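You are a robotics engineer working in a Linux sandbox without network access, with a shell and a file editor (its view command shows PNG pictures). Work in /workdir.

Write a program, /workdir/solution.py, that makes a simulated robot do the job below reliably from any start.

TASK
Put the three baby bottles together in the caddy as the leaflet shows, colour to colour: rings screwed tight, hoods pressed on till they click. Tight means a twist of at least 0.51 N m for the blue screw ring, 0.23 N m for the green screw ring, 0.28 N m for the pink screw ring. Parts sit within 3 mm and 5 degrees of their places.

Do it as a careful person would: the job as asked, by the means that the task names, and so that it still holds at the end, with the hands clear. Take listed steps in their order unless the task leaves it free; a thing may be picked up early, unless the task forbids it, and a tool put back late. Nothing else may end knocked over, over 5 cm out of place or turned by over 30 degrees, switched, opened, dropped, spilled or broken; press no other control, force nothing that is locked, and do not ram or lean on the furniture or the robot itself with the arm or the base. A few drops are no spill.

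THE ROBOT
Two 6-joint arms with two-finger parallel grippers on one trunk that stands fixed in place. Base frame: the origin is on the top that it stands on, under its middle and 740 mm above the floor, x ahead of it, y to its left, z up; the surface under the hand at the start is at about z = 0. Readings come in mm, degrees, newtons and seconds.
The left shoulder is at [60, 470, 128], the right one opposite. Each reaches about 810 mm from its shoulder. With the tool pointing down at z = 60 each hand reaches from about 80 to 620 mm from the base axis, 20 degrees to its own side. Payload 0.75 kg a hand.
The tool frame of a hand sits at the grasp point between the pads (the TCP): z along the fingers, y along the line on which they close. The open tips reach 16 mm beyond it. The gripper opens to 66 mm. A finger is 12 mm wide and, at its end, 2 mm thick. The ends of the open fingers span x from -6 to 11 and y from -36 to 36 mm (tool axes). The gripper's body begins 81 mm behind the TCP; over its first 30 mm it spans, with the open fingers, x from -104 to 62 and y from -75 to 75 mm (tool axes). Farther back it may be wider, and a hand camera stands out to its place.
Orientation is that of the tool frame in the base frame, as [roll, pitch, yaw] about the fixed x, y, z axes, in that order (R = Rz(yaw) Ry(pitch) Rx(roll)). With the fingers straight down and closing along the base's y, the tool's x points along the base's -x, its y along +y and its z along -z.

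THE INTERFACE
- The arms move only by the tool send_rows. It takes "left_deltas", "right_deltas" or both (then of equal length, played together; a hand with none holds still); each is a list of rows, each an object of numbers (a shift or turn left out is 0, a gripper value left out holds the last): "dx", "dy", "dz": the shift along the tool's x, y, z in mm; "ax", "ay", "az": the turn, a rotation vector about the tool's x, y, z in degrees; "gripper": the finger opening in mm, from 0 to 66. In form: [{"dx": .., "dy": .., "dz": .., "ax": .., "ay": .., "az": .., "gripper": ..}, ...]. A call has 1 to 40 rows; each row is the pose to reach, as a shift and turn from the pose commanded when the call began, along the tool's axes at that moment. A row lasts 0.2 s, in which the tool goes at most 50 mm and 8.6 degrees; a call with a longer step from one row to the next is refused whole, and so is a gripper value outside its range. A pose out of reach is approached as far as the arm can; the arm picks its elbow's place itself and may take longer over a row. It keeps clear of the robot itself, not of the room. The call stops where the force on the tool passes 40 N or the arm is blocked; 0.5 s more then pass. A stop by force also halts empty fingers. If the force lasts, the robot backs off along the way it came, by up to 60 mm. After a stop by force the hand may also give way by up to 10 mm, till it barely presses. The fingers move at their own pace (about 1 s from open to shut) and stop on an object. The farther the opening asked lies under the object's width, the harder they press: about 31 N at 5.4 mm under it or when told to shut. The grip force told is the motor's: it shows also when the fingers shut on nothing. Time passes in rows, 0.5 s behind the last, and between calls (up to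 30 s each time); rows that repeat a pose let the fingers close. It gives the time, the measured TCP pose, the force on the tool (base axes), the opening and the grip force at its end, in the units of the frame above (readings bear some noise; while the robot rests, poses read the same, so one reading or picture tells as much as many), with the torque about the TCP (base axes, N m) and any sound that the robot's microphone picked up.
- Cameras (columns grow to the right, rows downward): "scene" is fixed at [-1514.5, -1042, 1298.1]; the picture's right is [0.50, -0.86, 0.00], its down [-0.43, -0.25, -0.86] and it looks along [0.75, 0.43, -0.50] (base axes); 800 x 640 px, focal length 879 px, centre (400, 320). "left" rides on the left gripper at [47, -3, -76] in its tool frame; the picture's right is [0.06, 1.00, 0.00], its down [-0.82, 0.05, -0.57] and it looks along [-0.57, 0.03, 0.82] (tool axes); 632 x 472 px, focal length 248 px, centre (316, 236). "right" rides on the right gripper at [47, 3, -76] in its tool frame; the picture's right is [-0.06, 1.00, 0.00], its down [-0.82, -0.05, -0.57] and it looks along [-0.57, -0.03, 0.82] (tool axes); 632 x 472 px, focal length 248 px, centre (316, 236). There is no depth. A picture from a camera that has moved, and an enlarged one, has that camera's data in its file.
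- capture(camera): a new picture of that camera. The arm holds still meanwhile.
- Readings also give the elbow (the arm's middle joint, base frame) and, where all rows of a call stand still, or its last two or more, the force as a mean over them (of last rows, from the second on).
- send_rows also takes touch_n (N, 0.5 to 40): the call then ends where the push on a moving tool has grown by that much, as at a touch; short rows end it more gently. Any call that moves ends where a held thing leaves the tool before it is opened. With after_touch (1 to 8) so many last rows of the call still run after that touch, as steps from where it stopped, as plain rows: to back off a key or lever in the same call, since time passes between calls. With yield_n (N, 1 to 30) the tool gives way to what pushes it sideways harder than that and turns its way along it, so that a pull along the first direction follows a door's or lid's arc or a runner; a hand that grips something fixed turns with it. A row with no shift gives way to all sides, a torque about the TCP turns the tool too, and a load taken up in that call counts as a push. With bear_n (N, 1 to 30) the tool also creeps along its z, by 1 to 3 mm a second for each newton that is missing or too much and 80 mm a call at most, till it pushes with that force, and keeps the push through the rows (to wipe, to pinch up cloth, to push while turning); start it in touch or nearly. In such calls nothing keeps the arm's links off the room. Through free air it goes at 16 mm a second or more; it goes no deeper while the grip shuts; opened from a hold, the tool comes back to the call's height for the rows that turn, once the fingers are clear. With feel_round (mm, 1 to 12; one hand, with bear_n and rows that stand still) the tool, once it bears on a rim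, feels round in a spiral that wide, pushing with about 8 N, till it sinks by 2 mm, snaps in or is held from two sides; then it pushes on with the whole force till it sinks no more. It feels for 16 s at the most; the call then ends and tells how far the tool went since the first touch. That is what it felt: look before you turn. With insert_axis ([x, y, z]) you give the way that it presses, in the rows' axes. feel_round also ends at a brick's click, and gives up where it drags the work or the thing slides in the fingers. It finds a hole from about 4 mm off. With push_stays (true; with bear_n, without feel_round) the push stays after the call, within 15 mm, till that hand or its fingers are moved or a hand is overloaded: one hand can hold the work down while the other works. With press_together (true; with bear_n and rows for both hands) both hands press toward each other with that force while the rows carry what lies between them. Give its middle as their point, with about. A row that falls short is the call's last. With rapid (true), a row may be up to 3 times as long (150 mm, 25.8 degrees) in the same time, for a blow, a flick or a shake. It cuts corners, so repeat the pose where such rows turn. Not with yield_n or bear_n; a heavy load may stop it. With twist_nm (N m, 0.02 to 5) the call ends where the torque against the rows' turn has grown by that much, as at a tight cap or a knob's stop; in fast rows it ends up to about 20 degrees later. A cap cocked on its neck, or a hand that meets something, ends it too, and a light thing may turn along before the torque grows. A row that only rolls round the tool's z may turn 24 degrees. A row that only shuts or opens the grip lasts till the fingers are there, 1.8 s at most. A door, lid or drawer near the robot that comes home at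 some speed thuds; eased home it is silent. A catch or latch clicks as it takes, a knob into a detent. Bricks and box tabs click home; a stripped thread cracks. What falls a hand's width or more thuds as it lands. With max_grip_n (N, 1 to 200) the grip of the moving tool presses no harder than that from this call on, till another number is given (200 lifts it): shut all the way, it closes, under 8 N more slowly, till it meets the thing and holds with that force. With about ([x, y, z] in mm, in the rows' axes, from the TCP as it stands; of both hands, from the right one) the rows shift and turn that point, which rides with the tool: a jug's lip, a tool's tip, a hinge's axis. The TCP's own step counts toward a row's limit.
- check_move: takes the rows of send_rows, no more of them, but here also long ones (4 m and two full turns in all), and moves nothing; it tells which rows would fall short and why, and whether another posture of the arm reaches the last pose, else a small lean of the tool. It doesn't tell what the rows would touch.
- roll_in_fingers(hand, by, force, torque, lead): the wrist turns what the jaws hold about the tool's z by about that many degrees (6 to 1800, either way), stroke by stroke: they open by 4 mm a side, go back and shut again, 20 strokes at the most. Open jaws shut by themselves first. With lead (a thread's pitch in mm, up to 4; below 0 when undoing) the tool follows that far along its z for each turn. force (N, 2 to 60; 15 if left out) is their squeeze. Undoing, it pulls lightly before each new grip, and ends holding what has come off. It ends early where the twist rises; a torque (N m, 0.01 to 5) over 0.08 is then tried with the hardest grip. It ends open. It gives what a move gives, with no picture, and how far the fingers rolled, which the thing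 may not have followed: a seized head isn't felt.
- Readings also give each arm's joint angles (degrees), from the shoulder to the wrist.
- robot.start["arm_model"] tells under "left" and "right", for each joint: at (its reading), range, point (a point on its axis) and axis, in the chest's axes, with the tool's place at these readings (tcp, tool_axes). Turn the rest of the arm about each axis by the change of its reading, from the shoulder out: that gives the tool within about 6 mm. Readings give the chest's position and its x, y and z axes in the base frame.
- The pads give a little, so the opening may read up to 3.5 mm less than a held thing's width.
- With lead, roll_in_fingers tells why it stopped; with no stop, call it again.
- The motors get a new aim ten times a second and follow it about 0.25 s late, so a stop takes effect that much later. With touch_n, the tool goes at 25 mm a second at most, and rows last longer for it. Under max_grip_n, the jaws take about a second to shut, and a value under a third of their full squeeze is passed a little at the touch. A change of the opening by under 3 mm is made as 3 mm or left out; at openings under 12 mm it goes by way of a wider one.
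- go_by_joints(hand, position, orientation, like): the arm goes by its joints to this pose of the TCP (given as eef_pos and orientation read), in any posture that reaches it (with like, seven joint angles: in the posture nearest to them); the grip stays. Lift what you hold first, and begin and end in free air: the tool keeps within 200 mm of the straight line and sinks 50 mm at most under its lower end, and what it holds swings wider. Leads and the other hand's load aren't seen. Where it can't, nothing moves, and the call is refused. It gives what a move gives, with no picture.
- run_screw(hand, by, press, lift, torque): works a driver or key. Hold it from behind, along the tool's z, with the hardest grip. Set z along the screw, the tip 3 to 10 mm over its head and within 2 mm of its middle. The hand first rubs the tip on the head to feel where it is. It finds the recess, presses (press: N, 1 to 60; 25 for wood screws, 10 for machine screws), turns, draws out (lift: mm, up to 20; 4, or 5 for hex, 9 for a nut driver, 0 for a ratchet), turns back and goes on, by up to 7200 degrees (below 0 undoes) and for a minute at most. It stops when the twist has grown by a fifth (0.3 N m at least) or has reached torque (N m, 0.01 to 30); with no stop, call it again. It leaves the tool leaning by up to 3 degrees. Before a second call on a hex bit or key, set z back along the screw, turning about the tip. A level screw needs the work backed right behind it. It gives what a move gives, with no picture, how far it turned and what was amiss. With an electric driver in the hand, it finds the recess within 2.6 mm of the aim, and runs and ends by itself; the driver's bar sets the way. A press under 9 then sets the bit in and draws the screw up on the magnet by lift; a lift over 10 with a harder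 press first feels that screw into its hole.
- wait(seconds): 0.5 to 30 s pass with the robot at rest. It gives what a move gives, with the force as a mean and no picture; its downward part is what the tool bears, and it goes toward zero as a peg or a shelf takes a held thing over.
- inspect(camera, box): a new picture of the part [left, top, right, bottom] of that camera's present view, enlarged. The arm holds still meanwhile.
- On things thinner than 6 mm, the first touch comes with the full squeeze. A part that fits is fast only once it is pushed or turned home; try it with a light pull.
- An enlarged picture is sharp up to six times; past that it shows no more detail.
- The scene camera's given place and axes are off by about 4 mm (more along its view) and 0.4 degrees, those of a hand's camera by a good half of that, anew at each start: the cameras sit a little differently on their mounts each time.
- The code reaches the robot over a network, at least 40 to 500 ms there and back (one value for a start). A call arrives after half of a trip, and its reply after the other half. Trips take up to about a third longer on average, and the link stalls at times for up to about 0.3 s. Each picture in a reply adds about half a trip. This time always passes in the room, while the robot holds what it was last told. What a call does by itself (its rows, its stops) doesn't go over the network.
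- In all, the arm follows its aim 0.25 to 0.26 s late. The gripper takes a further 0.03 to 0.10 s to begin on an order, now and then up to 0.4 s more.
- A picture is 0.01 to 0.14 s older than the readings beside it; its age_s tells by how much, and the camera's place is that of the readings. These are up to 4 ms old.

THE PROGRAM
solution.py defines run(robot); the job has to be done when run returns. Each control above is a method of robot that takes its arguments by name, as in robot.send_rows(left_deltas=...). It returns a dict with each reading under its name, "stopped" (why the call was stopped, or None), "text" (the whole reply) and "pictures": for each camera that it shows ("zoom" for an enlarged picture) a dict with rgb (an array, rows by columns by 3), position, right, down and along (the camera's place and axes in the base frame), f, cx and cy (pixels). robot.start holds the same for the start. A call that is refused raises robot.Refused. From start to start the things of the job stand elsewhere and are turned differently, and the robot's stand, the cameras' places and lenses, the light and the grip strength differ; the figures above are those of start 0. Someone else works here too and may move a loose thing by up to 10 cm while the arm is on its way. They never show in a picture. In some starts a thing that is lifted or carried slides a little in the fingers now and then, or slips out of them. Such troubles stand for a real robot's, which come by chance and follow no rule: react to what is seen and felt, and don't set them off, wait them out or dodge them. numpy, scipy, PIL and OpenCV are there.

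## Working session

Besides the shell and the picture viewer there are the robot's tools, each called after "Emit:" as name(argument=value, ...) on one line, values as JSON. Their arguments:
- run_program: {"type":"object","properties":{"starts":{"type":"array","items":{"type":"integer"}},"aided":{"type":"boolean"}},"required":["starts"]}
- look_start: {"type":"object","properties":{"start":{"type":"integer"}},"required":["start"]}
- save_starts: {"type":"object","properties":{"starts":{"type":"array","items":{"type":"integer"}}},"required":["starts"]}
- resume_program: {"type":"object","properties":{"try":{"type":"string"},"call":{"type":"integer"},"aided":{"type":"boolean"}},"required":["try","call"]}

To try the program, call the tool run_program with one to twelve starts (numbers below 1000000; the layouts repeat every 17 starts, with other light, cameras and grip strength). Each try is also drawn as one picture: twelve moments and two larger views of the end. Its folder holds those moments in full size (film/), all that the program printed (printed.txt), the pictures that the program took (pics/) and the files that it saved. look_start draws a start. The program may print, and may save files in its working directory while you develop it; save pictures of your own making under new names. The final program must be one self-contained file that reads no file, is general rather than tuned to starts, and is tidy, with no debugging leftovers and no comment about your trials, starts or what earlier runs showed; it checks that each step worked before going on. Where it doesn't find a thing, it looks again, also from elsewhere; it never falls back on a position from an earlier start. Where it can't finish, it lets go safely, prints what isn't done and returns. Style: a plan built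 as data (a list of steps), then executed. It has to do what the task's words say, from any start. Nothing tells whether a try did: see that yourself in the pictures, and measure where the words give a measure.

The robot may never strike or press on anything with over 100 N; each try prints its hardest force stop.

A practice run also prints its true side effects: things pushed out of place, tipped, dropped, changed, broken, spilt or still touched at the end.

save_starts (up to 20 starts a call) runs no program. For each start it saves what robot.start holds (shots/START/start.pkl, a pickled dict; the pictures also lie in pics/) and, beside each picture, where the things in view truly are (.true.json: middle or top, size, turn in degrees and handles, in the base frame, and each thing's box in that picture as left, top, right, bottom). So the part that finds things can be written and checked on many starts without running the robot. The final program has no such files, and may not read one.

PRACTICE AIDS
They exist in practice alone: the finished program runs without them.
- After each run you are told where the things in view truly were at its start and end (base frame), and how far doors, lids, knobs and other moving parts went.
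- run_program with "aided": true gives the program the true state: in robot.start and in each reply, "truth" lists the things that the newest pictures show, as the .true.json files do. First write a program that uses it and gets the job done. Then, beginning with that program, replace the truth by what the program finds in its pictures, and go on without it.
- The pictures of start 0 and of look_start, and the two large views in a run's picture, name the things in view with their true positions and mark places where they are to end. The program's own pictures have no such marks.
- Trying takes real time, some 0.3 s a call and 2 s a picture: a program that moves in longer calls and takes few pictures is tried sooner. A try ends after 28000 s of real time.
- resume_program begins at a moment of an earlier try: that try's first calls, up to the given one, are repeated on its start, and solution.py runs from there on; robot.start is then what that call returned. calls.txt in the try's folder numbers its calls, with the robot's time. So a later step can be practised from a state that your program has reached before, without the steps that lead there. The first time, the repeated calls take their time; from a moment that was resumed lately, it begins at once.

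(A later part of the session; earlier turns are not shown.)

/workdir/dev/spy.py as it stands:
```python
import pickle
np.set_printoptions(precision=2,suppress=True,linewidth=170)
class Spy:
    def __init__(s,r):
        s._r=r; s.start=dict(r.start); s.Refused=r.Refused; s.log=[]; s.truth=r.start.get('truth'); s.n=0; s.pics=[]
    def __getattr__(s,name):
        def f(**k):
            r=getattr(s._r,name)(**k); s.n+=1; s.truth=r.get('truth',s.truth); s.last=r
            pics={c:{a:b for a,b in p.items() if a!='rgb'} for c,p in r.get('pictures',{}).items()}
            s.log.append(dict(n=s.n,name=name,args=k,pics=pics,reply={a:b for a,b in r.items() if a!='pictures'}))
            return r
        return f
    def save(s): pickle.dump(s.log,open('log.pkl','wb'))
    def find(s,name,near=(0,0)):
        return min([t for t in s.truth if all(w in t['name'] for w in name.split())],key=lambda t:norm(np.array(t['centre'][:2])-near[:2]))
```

View /workdir/pics/v.png

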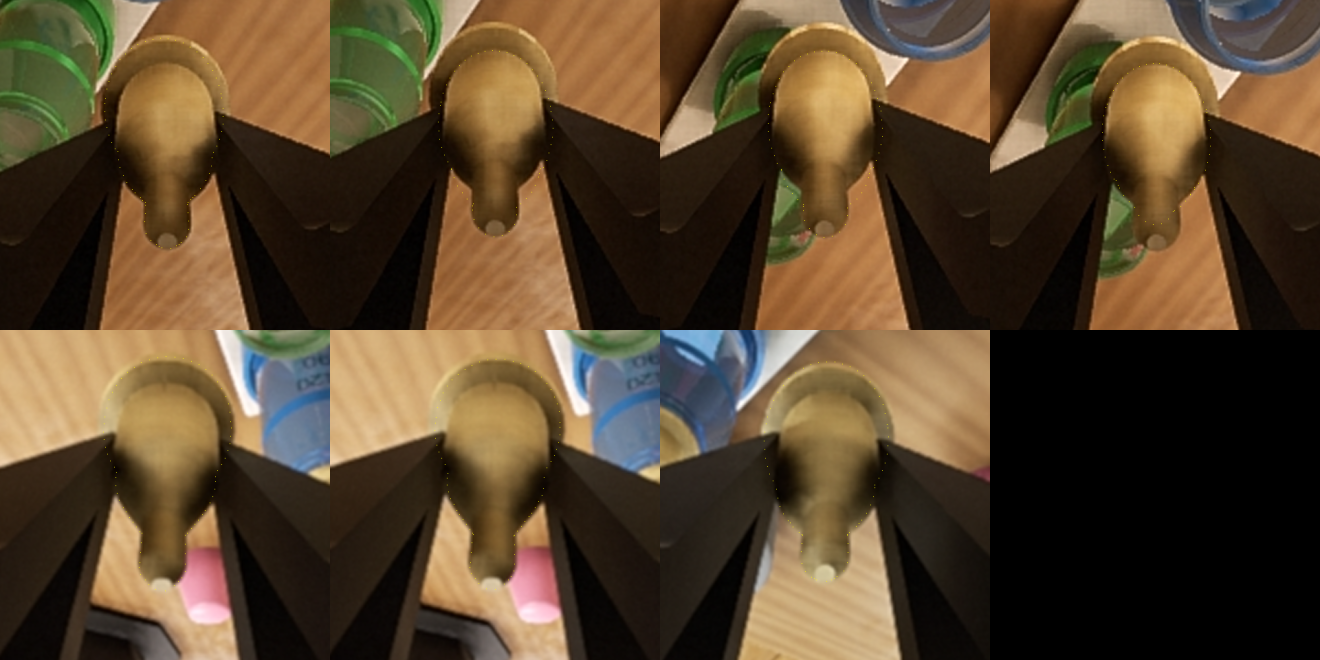

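```bash
cd /workdir; ls; wc -l src/*; cat build.py; cat res.py; ls dev; ls runs | tail -20
```

```text
build.py
dev
mont.py
pics
res.py
runs
shots
solution.py
src
start0
truth.py
  190 src/a_geometry.py
  240 src/b_arm.py
  126 src/c_room.py
  258 src/d_vision.py
  168 src/e_survey.py
  609 src/f_job.py
   35 src/g_plan.py
 1626 total
import sys,glob
# usage: build.py [extra.py ...]  -> solution.py (src/[a-y]_*.py + extras) and dev/sol.py (for offline import)
src=''.join(open(f).read() for f in sorted(glob.glob('/workdir/src/[a-y]_*.py')))
src=src.rstrip('\n')+'\n'
open('/workdir/dev/sol.py','w').write(src)
if '-n' not in sys.argv: open('/workdir/solution.py','w').write(src+''.join('\n\n'+open(f).read() for f in sys.argv[1:]))
import sys,pickle,base64,os
# res.py run step [last] [extra]
run,k=sys.argv[1],float(sys.argv[2]); last=int(sys.argv[3]) if len(sys.argv)>3 else 99
n,_,S=pickle.load(open(f'/workdir/runs/{run}/states.pkl','rb'))[k]
k=int(k)+(int(run[:3])<42)
open('/tmp/state.py','w').write(f'STATE={base64.b64encode(pickle.dumps((k,n,S)))!r}\nLAST={last}\n')
os.system('cd /workdir; python3 build.py dev/spy.py dev/h1.py /tmp/state.py '+' '.join(sys.argv[4:])); print('resume at call',n)
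a1.py
ba.py
base0.py
base1.py
base2.py
base3.py
crop.py
e1.py
e2.py
e3.py
e4.py
e5.py
feas.py
fr.py
geo.py
h1.py
kin.py
lg.py
mk.py
off.py
pnp.py
prof.py
see.py
sol.py
spy.py
stop.py
t1.py
t10.py
t11.py
t12.py
t13.py
t14.py
t2.py
t3.py
t4.py
t5.py
t6.py
t9.py
truth_.py
views.py
vis0.py
x1.py
x2.py
x3.py
035_start14
036_start14
037_start14
038_start14
039_start14
040_start14
041_start14
042_start14
043_start102
043_start103
043_start104
043_start105
043_start106
043_start107
043_start108
043_start109
043_start110
043_start111
043_start112
043_start113
```

```bash
cd /workdir; cat src/a_geometry.py src/b_arm.py src/c_room.py
```

```text
"""Put three baby bottles together in their caddy.

Both hands first look over the table; those pictures locate the parts and calibrate the arms.
Then the steps of PLAN run in the leaflet's order, each guided and checked by close pictures.
Lengths are in mm, angles in degrees.
"""
from collections import namedtuple
from contextlib import suppress
from itertools import islice, product

import cv2
import numpy as np
from scipy.optimize import least_squares
from scipy.spatial.transform import Rotation

COLOURS = ("blue", "green", "pink")
TIGHT_NM = {"blue": 0.51, "green": 0.23, "pink": 0.28}
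UP = np.array([0.0, 0.0, 1.0])

# Every part is round: its section as (radius, height) corners, running anticlockwise.
SECTIONS = {
    "bottle": [(0, 0), (22.3, 0), (24.7, 2.8), (24.7, 82), (17, 93), (17.5, 96), (17.5, 102),
               (17, 105.7), (0, 105.7)],
    "teat": [(0, 0), (13, 0), (13, 2.5), (17, 2.5), (17, 4.8), (12.4, 4.8), (12.4, 17.5),
             (10.8, 20), (5.1, 27.6), (5.1, 35.6), (2.8, 38), (0, 39)],
    "ring": [(24.3, 0), (24.3, 3.8), (22.2, 4.3), (22.2, 15), (21.2, 16), (13, 16), (13, 14),
             (18.5, 14), (18.5, 0), (24.3, 0)],
    "hood": [(0, 0), (25.6, 0), (25.6, 20), (17.6, 48.6), (16.1, 50.2), (0, 50.2)],
    "cup": [(26, 0), (30, 0), (30, 24), (28, 24), (26, 22), (26, 0)],
}
# The tilts of its axis at which each part can rest on the table.
RESTS = {"bottle": (0, 90), "teat": (0, 111), "ring": (0, 100, 180), "hood": (0, 90, 106, 180), "cup": (0,)}
PLATE_TOP = 10.0
CUP_PITCH = 84.0


class Trouble(Exception):
    """A step went wrong in a way that a new attempt may mend."""


# ---------------------------------------------------------------- geometry

def norm(v):
    return np.linalg.norm(v, axis=-1)


def unit(v):
    return v / np.maximum(norm(v), 1e-9)[..., None]


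def spin(axis, degrees):
    """Rotation matrices about x, y or z (0, 1, 2), for one angle or an array of them."""
    angle = np.radians(degrees)
    i, j = (axis + 1) % 3, (axis + 2) % 3
    R = np.zeros(np.shape(angle) + (3, 3))
    R[..., axis, axis] = 1
    R[..., i, i] = R[..., j, j] = np.cos(angle)
    R[..., j, i] = np.sin(angle)
    R[..., i, j] = -np.sin(angle)
    return R


def turn(vector):
    return Rotation.from_rotvec(vector, degrees=True).as_matrix()


def turn_of(R):
    return Rotation.from_matrix(R).as_rotvec(degrees=True)


def angle_between(a, b):
    return np.degrees(np.arccos(np.clip(np.sum(a * b, -1), -1, 1)))


def swing(a, b):
    """The shortest rotation that takes direction a to direction b."""
    axis = np.cross(a, b)
    return turn(unit(axis if norm(axis) > 1e-9 else np.roll(a, 1)) * angle_between(a, b))


def heading(yaw):
    return spin(2, yaw)[..., 0]


def pointing(yaw, lean):
    """Tool orientation: fingers down, then leant to point along yaw, the camera behind them."""
    return spin(2, yaw) @ spin(1, 180.0 - np.asarray(lean))


def raster(section):
    """A section as a table of true and false, at four cells to the mm and with a blank border."""
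    corners = np.round(np.array(section) * 4).astype(np.int32) + [0, 1]
    return cv2.fillPoly(np.zeros(corners.max(0)[::-1] + 2, np.uint8), [corners.astype(np.int32)], 1) > 0


SOLIDS = {kind: raster(section) for kind, section in SECTIONS.items()}


class Thing:
    """A round part, placed by the middle of its underside and its axis."""

    def __init__(self, kind, colour, base, axis=UP, dent=0 * UP):
        self.kind, self.colour = kind, colour
        self.base, self.axis = np.array(base, float), np.array(axis, float)
        self.dent = dent        # along which way, and by what share, the fingers flatten it
        self.section = np.array(SECTIONS[kind], float)
        self.radius, self.height = self.section.max(0)
        self.lost = self.clicked = False

    def __str__(self):
        return self.kind if self.kind == "teat" else f"{self.colour} {self.kind}"

    def at(self, height):
        return self.base + height * self.axis

    @property
    def middle(self):
        return self.at(self.height / 2)

    @property
    def tilt(self):
        return angle_between(self.axis, UP)

    def put(self, like):
        self.base, self.axis, self.lost = like.base, like.axis, False

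    def moved(self, shift, R=np.eye(3), about=0 * UP):
        base = about + R @ (self.base - about) + shift
        return Thing(self.kind, self.colour, base, R @ self.axis, R @ self.dent)

    def hides(self, eye, rays, within=np.inf):
        """Which of the sight lines meet it, before the distance within."""
        size = np.hypot(self.radius, self.height / 2)
        nearest = rays @ (self.middle - eye)
        near = (norm(eye + nearest[:, None] * rays - self.middle) < size) & (nearest > 0)
        t = nearest[near, None] + np.arange(-size, size, 1.0)
        start = eye - self.base
        z = start @ self.axis + t * (rays[near] @ self.axis)[:, None]
        r = np.sqrt(abs(start @ start + 2 * t * (rays[near] @ start)[:, None] + t * t - z * z))
        solid = SOLIDS[self.kind]
        cell = lambda x, count: np.clip(x, 0, count - 1).astype(int)
        met = solid[cell(4 * z + 1.5, solid.shape[0]), cell(4 * r + 0.5, solid.shape[1])]
        near[near] = (met & (t < np.broadcast_to(within, near.shape)[near, None])).any(1)
        return near

    def outline(self, eye, step=2.0):
        """Points of its outline as seen from eye, and the outward direction at each."""
        frame = swing(UP, self.axis)
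        e = (eye - self.base) @ frame
        far, side = norm(e[:2]) + 1e-6, np.degrees(np.arctan2(e[1], e[0]))
        corners, edges = self.section[:-1], np.diff(self.section, axis=0)
        normals = unit(edges[:, ::-1] * [1, -1])
        level = np.sum(normals * (corners - [0, e[2]]), 1)    # a face shows where the eye is beyond
        around = lambda rz, a: rz[..., :1] * heading(a) + rz[..., 1:] * UP
        points, outward = [], []
        for i, (corner, edge, normal) in enumerate(zip(corners, edges, normals)):
            if abs(normal[0] * far) > abs(level[i]):
                count = max(1, round(norm(edge) / step))
                along = corner + (np.arange(count)[:, None] + 0.5) / count * edge
                grazing = np.degrees(np.arccos(level[i] / (normal[0] * far)))
                for angle in (side - grazing, side + grazing):
                    points.append(around(along, angle))
                    outward.append(around(np.tile(normal, (count, 1)), angle))
            if corner[0] > 0 and edges[i - 1] @ normal > 0:
                a = np.linspace(0, 360, int(2 * np.pi * corner[0] / step), endpoint=False)
                shows = [normals[j, 0] * far * np.cos(np.radians(a - side)) > level[j] for j in (i - 1, i)]
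                a = a[shows[0] != shows[1]]
                points.append(around(corner, a))
                across = unit(np.cross(heading(a + 90), points[-1] - e))
                outward.append(across * np.sign(np.sum(across * around(normal + normals[i - 1], a), 1))[:, None])
        points, outward = self.base + np.vstack(points) @ frame.T, np.vstack(outward) @ frame.T
        free = ~self.hides(eye, unit(points + 0.5 * outward - eye))
        points -= np.outer((points - self.base) @ unit(self.dent), self.dent)
        return points[free], outward[free]

    def posts(self):
        """Upright cylinders (x, y, radius, top) that enclose it."""
        if self.tilt > 20:
            return [(*self.at(h)[:2], self.radius + 4, self.at(h)[2] + self.radius)
                    for h in np.linspace(0.15, 0.85, 3) * self.height]
        steps = {"bottle": [(25, 88), (18, 106)], "teat": [(17, 5), (12.5, 22), (6, 39)],
                 "cup": [(48, 0), (30.5, 24)]}.get(self.kind, [(self.radius, self.height)])
        return [(*self.at(h)[:2], r, self.at(h)[2]) for r, h in steps]


def resting(kind, colour, spot, tilt=0, yaw=0):
    """A part at rest with its middle over a spot of the table, its axis tilted toward yaw."""
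    thing = Thing(kind, colour, 0 * UP, spin(2, yaw) @ spin(1, tilt) @ UP)
    lowest = (thing.section @ [-norm(thing.axis[:2]), thing.axis[2]]).min()
    return thing.moved(np.r_[(spot - thing.middle)[:2], PLATE_TOP * (kind == "cup") - lowest])

# ---------------------------------------------------------------- the arms

UPPER_ARM = np.array([59.6, 0.0, 300.0])
FOREARM, HAND = 300.0, 199.8
JOINT_LOW = np.array([-90, -100, 6, -150, 20, -168.0])
JOINT_HIGH = np.array([75.3, 66, 172, 150, 122, 168.0])
JOINT_FRICTION = np.array([0.17, 0.45, 0.2, 0.13, 0.27, 0.22])   # degrees of lag
JOINT_BIAS = np.array([0, 0.3, -0.08, 0, 0, 0])
JOINT_STIFFNESS = np.array([3.7, 4.5, 6.0, 3.0, 1.5, 0.245])    # N m per degree
OPEN = 66.0

# Balls (x, y, z, radius) in the tool frame; a finger's y counts from its pad.
FINGER_BALLS = np.array([(2.5, 1, 11, 5), (-2, 4, 0, 5), (7, 4, 0, 5), (-6, 7, -15, 7),
                         (11, 7, -15, 7), (-9, 10, -30, 10), (14, 10, -30, 10), (-12, 12, -47, 13),
                         (17, 12, -47, 13), (-12, 13, -66, 14), (17, 13, -66, 14)], float)
BODY_BALLS = np.array([(x, y, -91, 16) for x in (-8, 8) for y in (-61, -37, 37, 61)]
                      + [(x, y, -93, 17) for x in (-18, 18) for y in (-14, 14)]
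                      + [(x, 0, z, 23) for x in (-55, -90) for z in (-114, -126)]
                      + [(51, 0, -86, 15), (0, 0, -125, 38), (0, 0, -160, 38)], float)


def hand_balls(gap):
    finger = FINGER_BALLS + [0, gap / 2, 0, 0]
    return np.vstack([finger, finger * [1, -1, 1, 1], BODY_BALLS])


class Arm:
    """One arm. Joint angles are always as the motors read them; poses are the true ones."""

    def __init__(self, robot, name):
        self.robot, self.name = robot, name
        self.side = -1 if name == "left" else 1
        self.shoulder = np.array([60.0, -470.0 * self.side, 128.0])
        self.offset = np.zeros(6)                   # true joint angles less their readings
        self.stand = self.shoulder, np.eye(3)       # the shoulder's true place and turn
        self.wood, self.vividness = None, 1.0       # how its camera shows colours
        self.load = self.in_hand = None             # what it holds, and that in the tool frame
        self.read(robot.start)
        self.aim = self.goal = self.q
        self.way = np.zeros(6)                      # which way each joint moved last
        self.trim = np.zeros(6)                     # how much more they lag than foreseen
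        self.in_step = False
        picture = robot.start["pictures"][name]
        p, R = self.chain(self.q)[:2]
        axes = np.array([picture[key] for key in ("right", "down", "along")]).T
        self.drawn_mount = R.T @ (picture["position"] - p), turn(turn_of(R.T @ axes))
        self.mount = self.drawn_mount
        self.focal, self.centre = picture["f"], np.array([picture["cx"], picture["cy"]])
        self.pixels = np.shape(picture["rgb"])[:2]

    # -- kinematics, for one posture or an array of them

    def chain(self, q):
        """Tool position and orientation, then a point on each joint's axis and that axis."""
        R1 = spin(2, self.side * q[..., 0])
        R3 = R1 @ spin(1, q[..., 1] + q[..., 2])
        R4 = R3 @ spin(2, self.side * q[..., 3])
        R = R4 @ spin(1, q[..., 4]) @ spin(2, self.side * q[..., 5])
        elbow = self.shoulder + R1 @ spin(1, q[..., 1]) @ UPPER_ARM
        wrist = elbow + FOREARM * R3[..., 2]
        shoulder = np.broadcast_to(self.shoulder, elbow.shape)
        points = np.stack([shoulder, shoulder, elbow, wrist, wrist, wrist], -2)
        axes = np.stack([self.side * R1[..., 2], R1[..., 1], R1[..., 1], self.side * R3[..., 2],
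                         R4[..., 1], self.side * R[..., 2]], -2)
        return wrist + HAND * R[..., 2], R, points, axes

    def unchain(self, p, R, flip=1):
        """The joint angles of a tool pose; NaN where it is out of reach."""
        w = p - HAND * R[..., 2] - self.shoulder
        reach, upper = norm(w), norm(UPPER_ARM)
        with np.errstate(invalid="ignore"):
            up = np.arctan2(norm(w[..., :2]), w[..., 2]) - np.arccos(
                (upper ** 2 + reach ** 2 - FOREARM ** 2) / (2 * upper * reach))
            fore = up + np.pi - np.arccos(
                (upper ** 2 + FOREARM ** 2 - reach ** 2) / (2 * upper * FOREARM))
        azimuth = np.arctan2(w[..., 1], w[..., 0])
        second = up - np.arctan2(UPPER_ARM[0], UPPER_ARM[2])
        M = np.swapaxes(spin(2, np.degrees(azimuth)) @ spin(1, np.degrees(fore)), -1, -2) @ R
        return np.degrees(np.stack([
            self.side * azimuth, second, fore - second,
            self.side * np.arctan2(flip * M[..., 1, 2], flip * M[..., 0, 2]),
            flip * np.arccos(np.clip(M[..., 2, 2], -1, 1)),
            self.side * np.arctan2(flip * M[..., 2, 1], -flip * M[..., 2, 0])], -1))

    def torques(self, q, force, at=None):
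        """Joint torques (N m) of a force on the tool's point, or on the point at."""
        p, _, points, axes = self.chain(q)
        arms = (p if at is None else at)[..., None, :] - points
        return np.sum(np.cross(arms, force) * axes, -1) / 1000

    def weight(self, q):
        """Joint torques (N m) of the arm's own weight."""
        p, _, points, _ = self.chain(q)
        ends = points[..., 1, :], points[..., 2, :], points[..., 3, :], p
        return sum(self.torques(q, -9.81 * kg * UP, (a + b) / 2) * (np.arange(6) < joints)
                   for a, b, kg, joints in zip(ends, ends[1:], (1.2, 1.2, 0.9), (2, 3, 6)))

    def pose(self, q=None):
        p, R = self.chain((self.q if q is None else q) + self.offset)[:2]
        return self.stand[0] + (p - self.shoulder) @ self.stand[1].T, self.stand[1] @ R

    def solve(self, p, R):
        return self.unchain(self.shoulder + (p - self.stand[0]) @ self.stand[1],
                            self.stand[1].T @ R) - self.offset

    def camera(self, p, R):
        return p + R @ self.mount[0], R @ self.mount[1]

    def balls(self, q, gap):
        """Centres and radii of balls that enclose the hand and the two links."""
        (p, R), points = self.pose(q), self.chain(q + self.offset)[2]
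        hand = hand_balls(gap)
        centres = [p[..., None, :] + hand[:, :3] @ np.swapaxes(R, -1, -2)]
        for a, b in ((3, 2), (2, 1)):
            start, end = points[..., a:a + 1, :], points[..., b:b + 1, :]
            centres.append(start + (end - start) * np.linspace(0, 1, 6, endpoint=False)[:, None])
        return np.concatenate(centres, -2), np.r_[hand[:, 3], [42] * 12]

    # -- moving

    def read(self, reply):
        reading = lambda key: np.array(reply[f"{self.name}_{key}"], float)
        R = Rotation.from_euler("xyz", reading("orientation"), degrees=True).as_matrix()
        self.q = self.unchain(reading("eef_pos"), R)
        self.force, self.torque = reading("contact_force"), reading("torque")
        self.gap = float(reading("finger_gap"))
        self.heard = str(reply.get("heard") or "")

    def lead(self, q, way):
        """How far the aim must lie beyond q for joints that move the given way (-1 to 1)."""
        weight = self.weight(q)
        return way * (JOINT_FRICTION + 0.07 * abs(weight)) - 0.11 * weight - JOINT_BIAS + self.trim

    def rows(self, aims, start):
        p0, R0 = self.chain(start)[:2]
        p, R = self.chain(np.array(aims))[:2]
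        steps = np.c_[(p - p0) @ R0, turn_of(R0.T @ R)]
        for last, step in zip(steps[:, 3:], steps[1:, 3:]):
            if norm(step - last) > 180:     # count on beyond half a turn
                step -= 360 * unit(step)
        return [dict(zip(("dx", "dy", "dz", "ax", "ay", "az"), map(float, s))) for s in steps]

    def subdivide(self, path, mm, degrees):
        """The postures after path[0], with more put between so that the tool's steps are short."""
        out = []
        for a, b in zip(path, path[1:]):
            p, R = self.chain(np.linspace(a, b, 9))[:2]
            shift = 8 * norm(np.diff(p, axis=0)).max()
            twist = 8 * norm(turn_of(np.swapaxes(R[:-1], 1, 2) @ R[1:])).max()
            count = int(max(shift / mm, twist / degrees)) + 1
            out += list(np.linspace(a, b, count + 1)[1:])
        return out

    def send(self, aims, gripper=None, **options):
        aims = self.subdivide([self.aim, *aims], 46, 8.2)
        for first in range(0, len(aims), 20):
            part = aims[first:first + 20]
            rows = self.rows(part, self.aim)
            if gripper is not None:
                rows = [dict(row, gripper=float(gripper)) for row in rows]
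            reply = self.robot.send_rows(**{f"{self.name}_deltas": rows}, **options)
            self.read(reply)
            self.aim = part[-1]
            stop = reply["stopped"] or ("out of reach" in reply["text"] and "out of reach")
            if stop:
                self.aim, self.in_step = self.q, False
                raise Trouble(f"the {self.name} hand was stopped: {stop}")

    def bear(self, path, push=0 * UP, **options):
        """Go on from the last goal, wherever the tool is held back, and exert a push (N)."""
        aims = []
        for q in path:
            moving = np.clip(abs(q - self.goal) / 0.04, 0, 1)
            self.way = (1 - moving) * self.way + moving * np.sign(q - self.goal)
            self.goal = q
            aims.append(q + self.lead(q, self.way) + self.torques(q, push) / JOINT_STIFFNESS)
        if np.isnan(aims).any():
            raise Trouble(f"the {self.name} hand cannot reach there")
        self.send(aims + aims[-1:], **options)

    def follow(self, path, **options):
        """Go through these postures in free air, and learn from where the joints come to rest."""
        self.goal = self.q
        self.bear(path, **options)
        self.trim = self.trim + 0.6 * np.clip(self.goal - self.q, -1.5, 1.5)
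        self.goal = self.q

    def straight(self, p, R, step, start=None):
        """Postures along the straight line to a pose."""
        p0, R0 = start or self.pose()
        twist = turn_of(R0.T @ R)
        count = int(max(norm(p - p0) / step, norm(twist) / 6)) + 1
        t = np.arange(1, count + 1)[:, None] / count
        return self.solve(p0 + t * (p - p0), R0 @ turn(t * twist))

    def line(self, p, R, step=15):
        self.follow(self.straight(p, R, step))

    def settle(self, p, R, across=0.8, along=2.0):
        """Go to a pose and correct until the readings agree with it."""
        for _ in range(8):
            now = self.pose()
            if norm((now[0] - p)[:2]) < across and abs(now[0][2] - p[2]) < along and norm(turn_of(R.T @ now[1])) < 2:
                break
            self.line(p, R)

    def grip(self, gap, force=200):
        self.send([self.aim], gripper=gap, max_grip_n=force)

    def relax(self):
        """Stop pushing, and stay where the tool is."""
        self.way, self.goal = np.zeros(6), self.q
        self.bear([self.q])

    def fall_in_step(self):
        """In free air: make the robot's commanded pose known again, as after a stop."""
        if self.in_step:
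            return
        self.trim = self.way = np.zeros(6)
        aim = self.q + self.lead(self.q, 0)
        p, R = self.chain(aim)[:2]
        try:
            self.read(self.robot.go_by_joints(
                hand=self.name, position=p.tolist(), like=np.insert(aim, 2, 0).tolist(),
                orientation=Rotation.from_matrix(R).as_euler("xyz", degrees=True).tolist()))
        except self.robot.Refused:
            return
        self.aim, self.in_step = aim, True

    def allowed(self, path):
        """Ask the robot whether it would follow these postures."""
        path = self.subdivide([self.aim, *path], 60, 20)
        keep = np.unique(np.linspace(0, len(path) - 1, 40).round().astype(int))
        rows = self.rows([path[i] for i in keep], self.aim)
        try:
            return "fall short" not in self.robot.check_move(**{f"{self.name}_deltas": rows})["text"]
        except self.robot.Refused:
            return True


# ---------------------------------------------------------------- room to move

MAST_BALLS = np.array([(0, 0, 0, 52), (0, 0, 45, 48)]
                      + [(-0.33 * h, 0, 90 + h, 42) for h in range(0, 400, 50)], float)
ROOMY, CRAMPED = 20.0, 3.0      # free distances that leave nothing to wish, and that just do
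LEAFLET_WIDTH, LEAFLET_HEIGHT, LEAFLET_SLOPE = 420.0, 265.0, 0.5


def box_distance(*beyond):
    """Signed distance to a box, from how far a point lies beyond each pair of its faces."""
    beyond = np.stack(np.broadcast_arrays(*beyond))
    return np.sqrt(np.sum(np.maximum(beyond, 0) ** 2, 0)) + np.minimum(beyond.max(0), 0)


class Room:
    """What is known to stand on the table, and ways for the arms between it."""

    def __init__(self, arms):
        self.arms = arms
        self.things = []
        self.floor = 127.0      # until the table has been seen, keep above all that may be on it
        self.leaflet = np.array([450.0, 0, 0]), heading(0)   # middle of its foot line, way into it
        self.random = np.random.default_rng(0)

    def other(self, arm):
        return self.arms[self.arms[0] is arm]

    def standing(self, *but):
        return [t for t in self.things if t not in but and t not in [arm.load for arm in self.arms]]

    def clearance(self, arm, q, gap=OPEN, skip=(), partner=None, held=None):
        """Least free distance for each posture; below zero where it can't be taken."""
        q = np.atleast_2d(q)
        valid = ((q >= JOINT_LOW) & (q <= JOINT_HIGH)).all(1)
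        out = np.full(len(q), -99.0)
        for part in np.array_split(np.flatnonzero(valid), valid.sum() // 200 + 1):
            if len(part):
                out[part] = self.free_distance(arm, q[part], gap, skip, partner, held)
        return out

    def free_distance(self, arm, q, gap, skip, partner, held):
        centres, radii = arm.balls(q, gap)
        p, R = arm.pose(q)
        if held:
            spots = held.at(np.linspace(0.15, 0.85, 3)[:, None] * held.height)
            centres = np.concatenate([p[:, None] + spots @ np.swapaxes(R, 1, 2), centres], 1)
            radii = np.r_[[held.radius + 2] * 3, radii]
        posts = np.array([post for t in self.standing(*skip) for post in t.posts()]
                         + [(*self.other(arm).shoulder[:2], 95, 170)])
        hand = slice(None, -10)
        x, y, z = (centres[..., i, None] for i in range(3))
        free = [box_distance(np.hypot(x - posts[:, 0], y - posts[:, 1]) - posts[:, 2],
                             z - posts[:, 3]).min(2) - radii]
        low = np.arange(len(radii)) < len(radii) - len(BODY_BALLS) - 12    # fingers and load may go low
        free.append((centres[..., 2] - radii - self.floor + 12 * low)[:, hand])
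        balls = MAST_BALLS if partner is None else np.vstack([MAST_BALLS, np.column_stack(partner)])
        free.append((norm(centres[:, :, None] - balls[:, :3]) - balls[:, 3]).min(2) - radii)
        free.append(box_distance(norm(centres[:, hand, :2] - arm.shoulder[:2]) - 62,
                                 centres[:, hand, 2] - 175) - radii[hand])
        foot, inward = self.leaflet
        depth, height = (centres - foot) @ inward, centres[..., 2]
        free.append(box_distance(
            (LEAFLET_SLOPE * height - depth) / np.hypot(1, LEAFLET_SLOPE), depth - 200,
            abs((centres - foot) @ np.cross(UP, inward)) - LEAFLET_WIDTH / 2,
            height - LEAFLET_HEIGHT) - radii - 4)
        return np.concatenate(free, 1).min(1)

    def ease(self, arm, poses, **how):
        """For arrays of tool poses to be taken in turn: the least room, to things or joint limits."""
        least = ROOMY
        for p, R in poses:
            q = arm.solve(p, R).reshape(-1, 6)
            slack = np.nan_to_num(np.minimum(q - JOINT_LOW, JOINT_HIGH - q), nan=-99) * [6, 3, 3, 2, 3, 2]
            room = np.minimum(self.clearance(arm, q, **how), slack.min(1))
            least = np.minimum(least, room.reshape(p.shape[:-1]))
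        return least

    def routes(self, arm, goal, margin):
        """Ways from the present posture to the goal, as lists of postures, the shortest first."""
        other = self.other(arm)
        partner = other.balls(other.q, OPEN)
        free = lambda q: self.clearance(arm, np.clip(q, JOINT_LOW, JOINT_HIGH), arm.gap,
                                        partner=partner, held=arm.in_hand)
        ends = np.array([arm.q, goal])
        end_free = free(ends)
        weights = np.array([8, 7, 5, 3, 3, 1.5])

        def passable(a, b):
            q = np.linspace(a, b, int(norm((b - a) * weights) / 18) + 2)
            away = norm((q[:, None] - ends) * weights)
            return (free(q) >= np.minimum((end_free - 3 + 0.15 * away).min(1), margin)).all()

        if passable(*ends):
            yield [goal]
        p, R = arm.pose(np.linspace(*ends, 7))
        raised = [arm.solve(p + h * UP, R) for h in (30, 70, 120, 180)]
        mix = self.random.random((400, 1))
        loose = ends[0] + mix * (ends[1] - ends[0]) + self.random.random((400, 1)) * (
            self.random.normal(size=(400, 6)) * [25, 15, 15, 20, 15, 20] - [8, 25, 0, 0, 0, 0])
        vias = np.vstack(raised + [loose])
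        vias = np.clip(vias[np.isfinite(vias).all(1)], JOINT_LOW + 1, JOINT_HIGH - 1)
        vias = vias[free(vias) > margin + 5]
        legs = norm((vias[:, None] - ends) * weights)
        first = [i for i in np.argsort(legs[:, 0])[:70] if passable(ends[0], vias[i])]
        last = [i for i in np.argsort(legs[:, 1])[:70] if passable(vias[i], ends[1])]
        length = lambda i, j: legs[i, 0] + norm((vias[i] - vias[j]) * weights) + legs[j, 1]
        pairs = sorted(product(first, last), key=lambda pair: length(*pair))
        while pairs:        # ever more are passed over, to get to the long ways round in good time
            i, j = pairs[0]
            pairs = pairs[1 + (len(first) * len(last) - len(pairs)) // 40:]
            if passable(vias[i], vias[j]):
                yield [vias[i], vias[j], goal]

    def travel(self, arm, goal):
        """Take the arm to a posture through free air."""
        arm.fall_in_step()
        for margin in (22, 18, 12):
            for route in islice(self.routes(arm, goal, margin), 4):
                if arm.allowed(route):
                    path = []
                    for a, b in zip([arm.q, *route], route):
                        path += arm.subdivide([a, b], 30 if arm.load else 40, 7.5) + [b]
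                    return arm.follow(path[:-1])
        raise Trouble(f"no free way for the {arm.name} arm")
```

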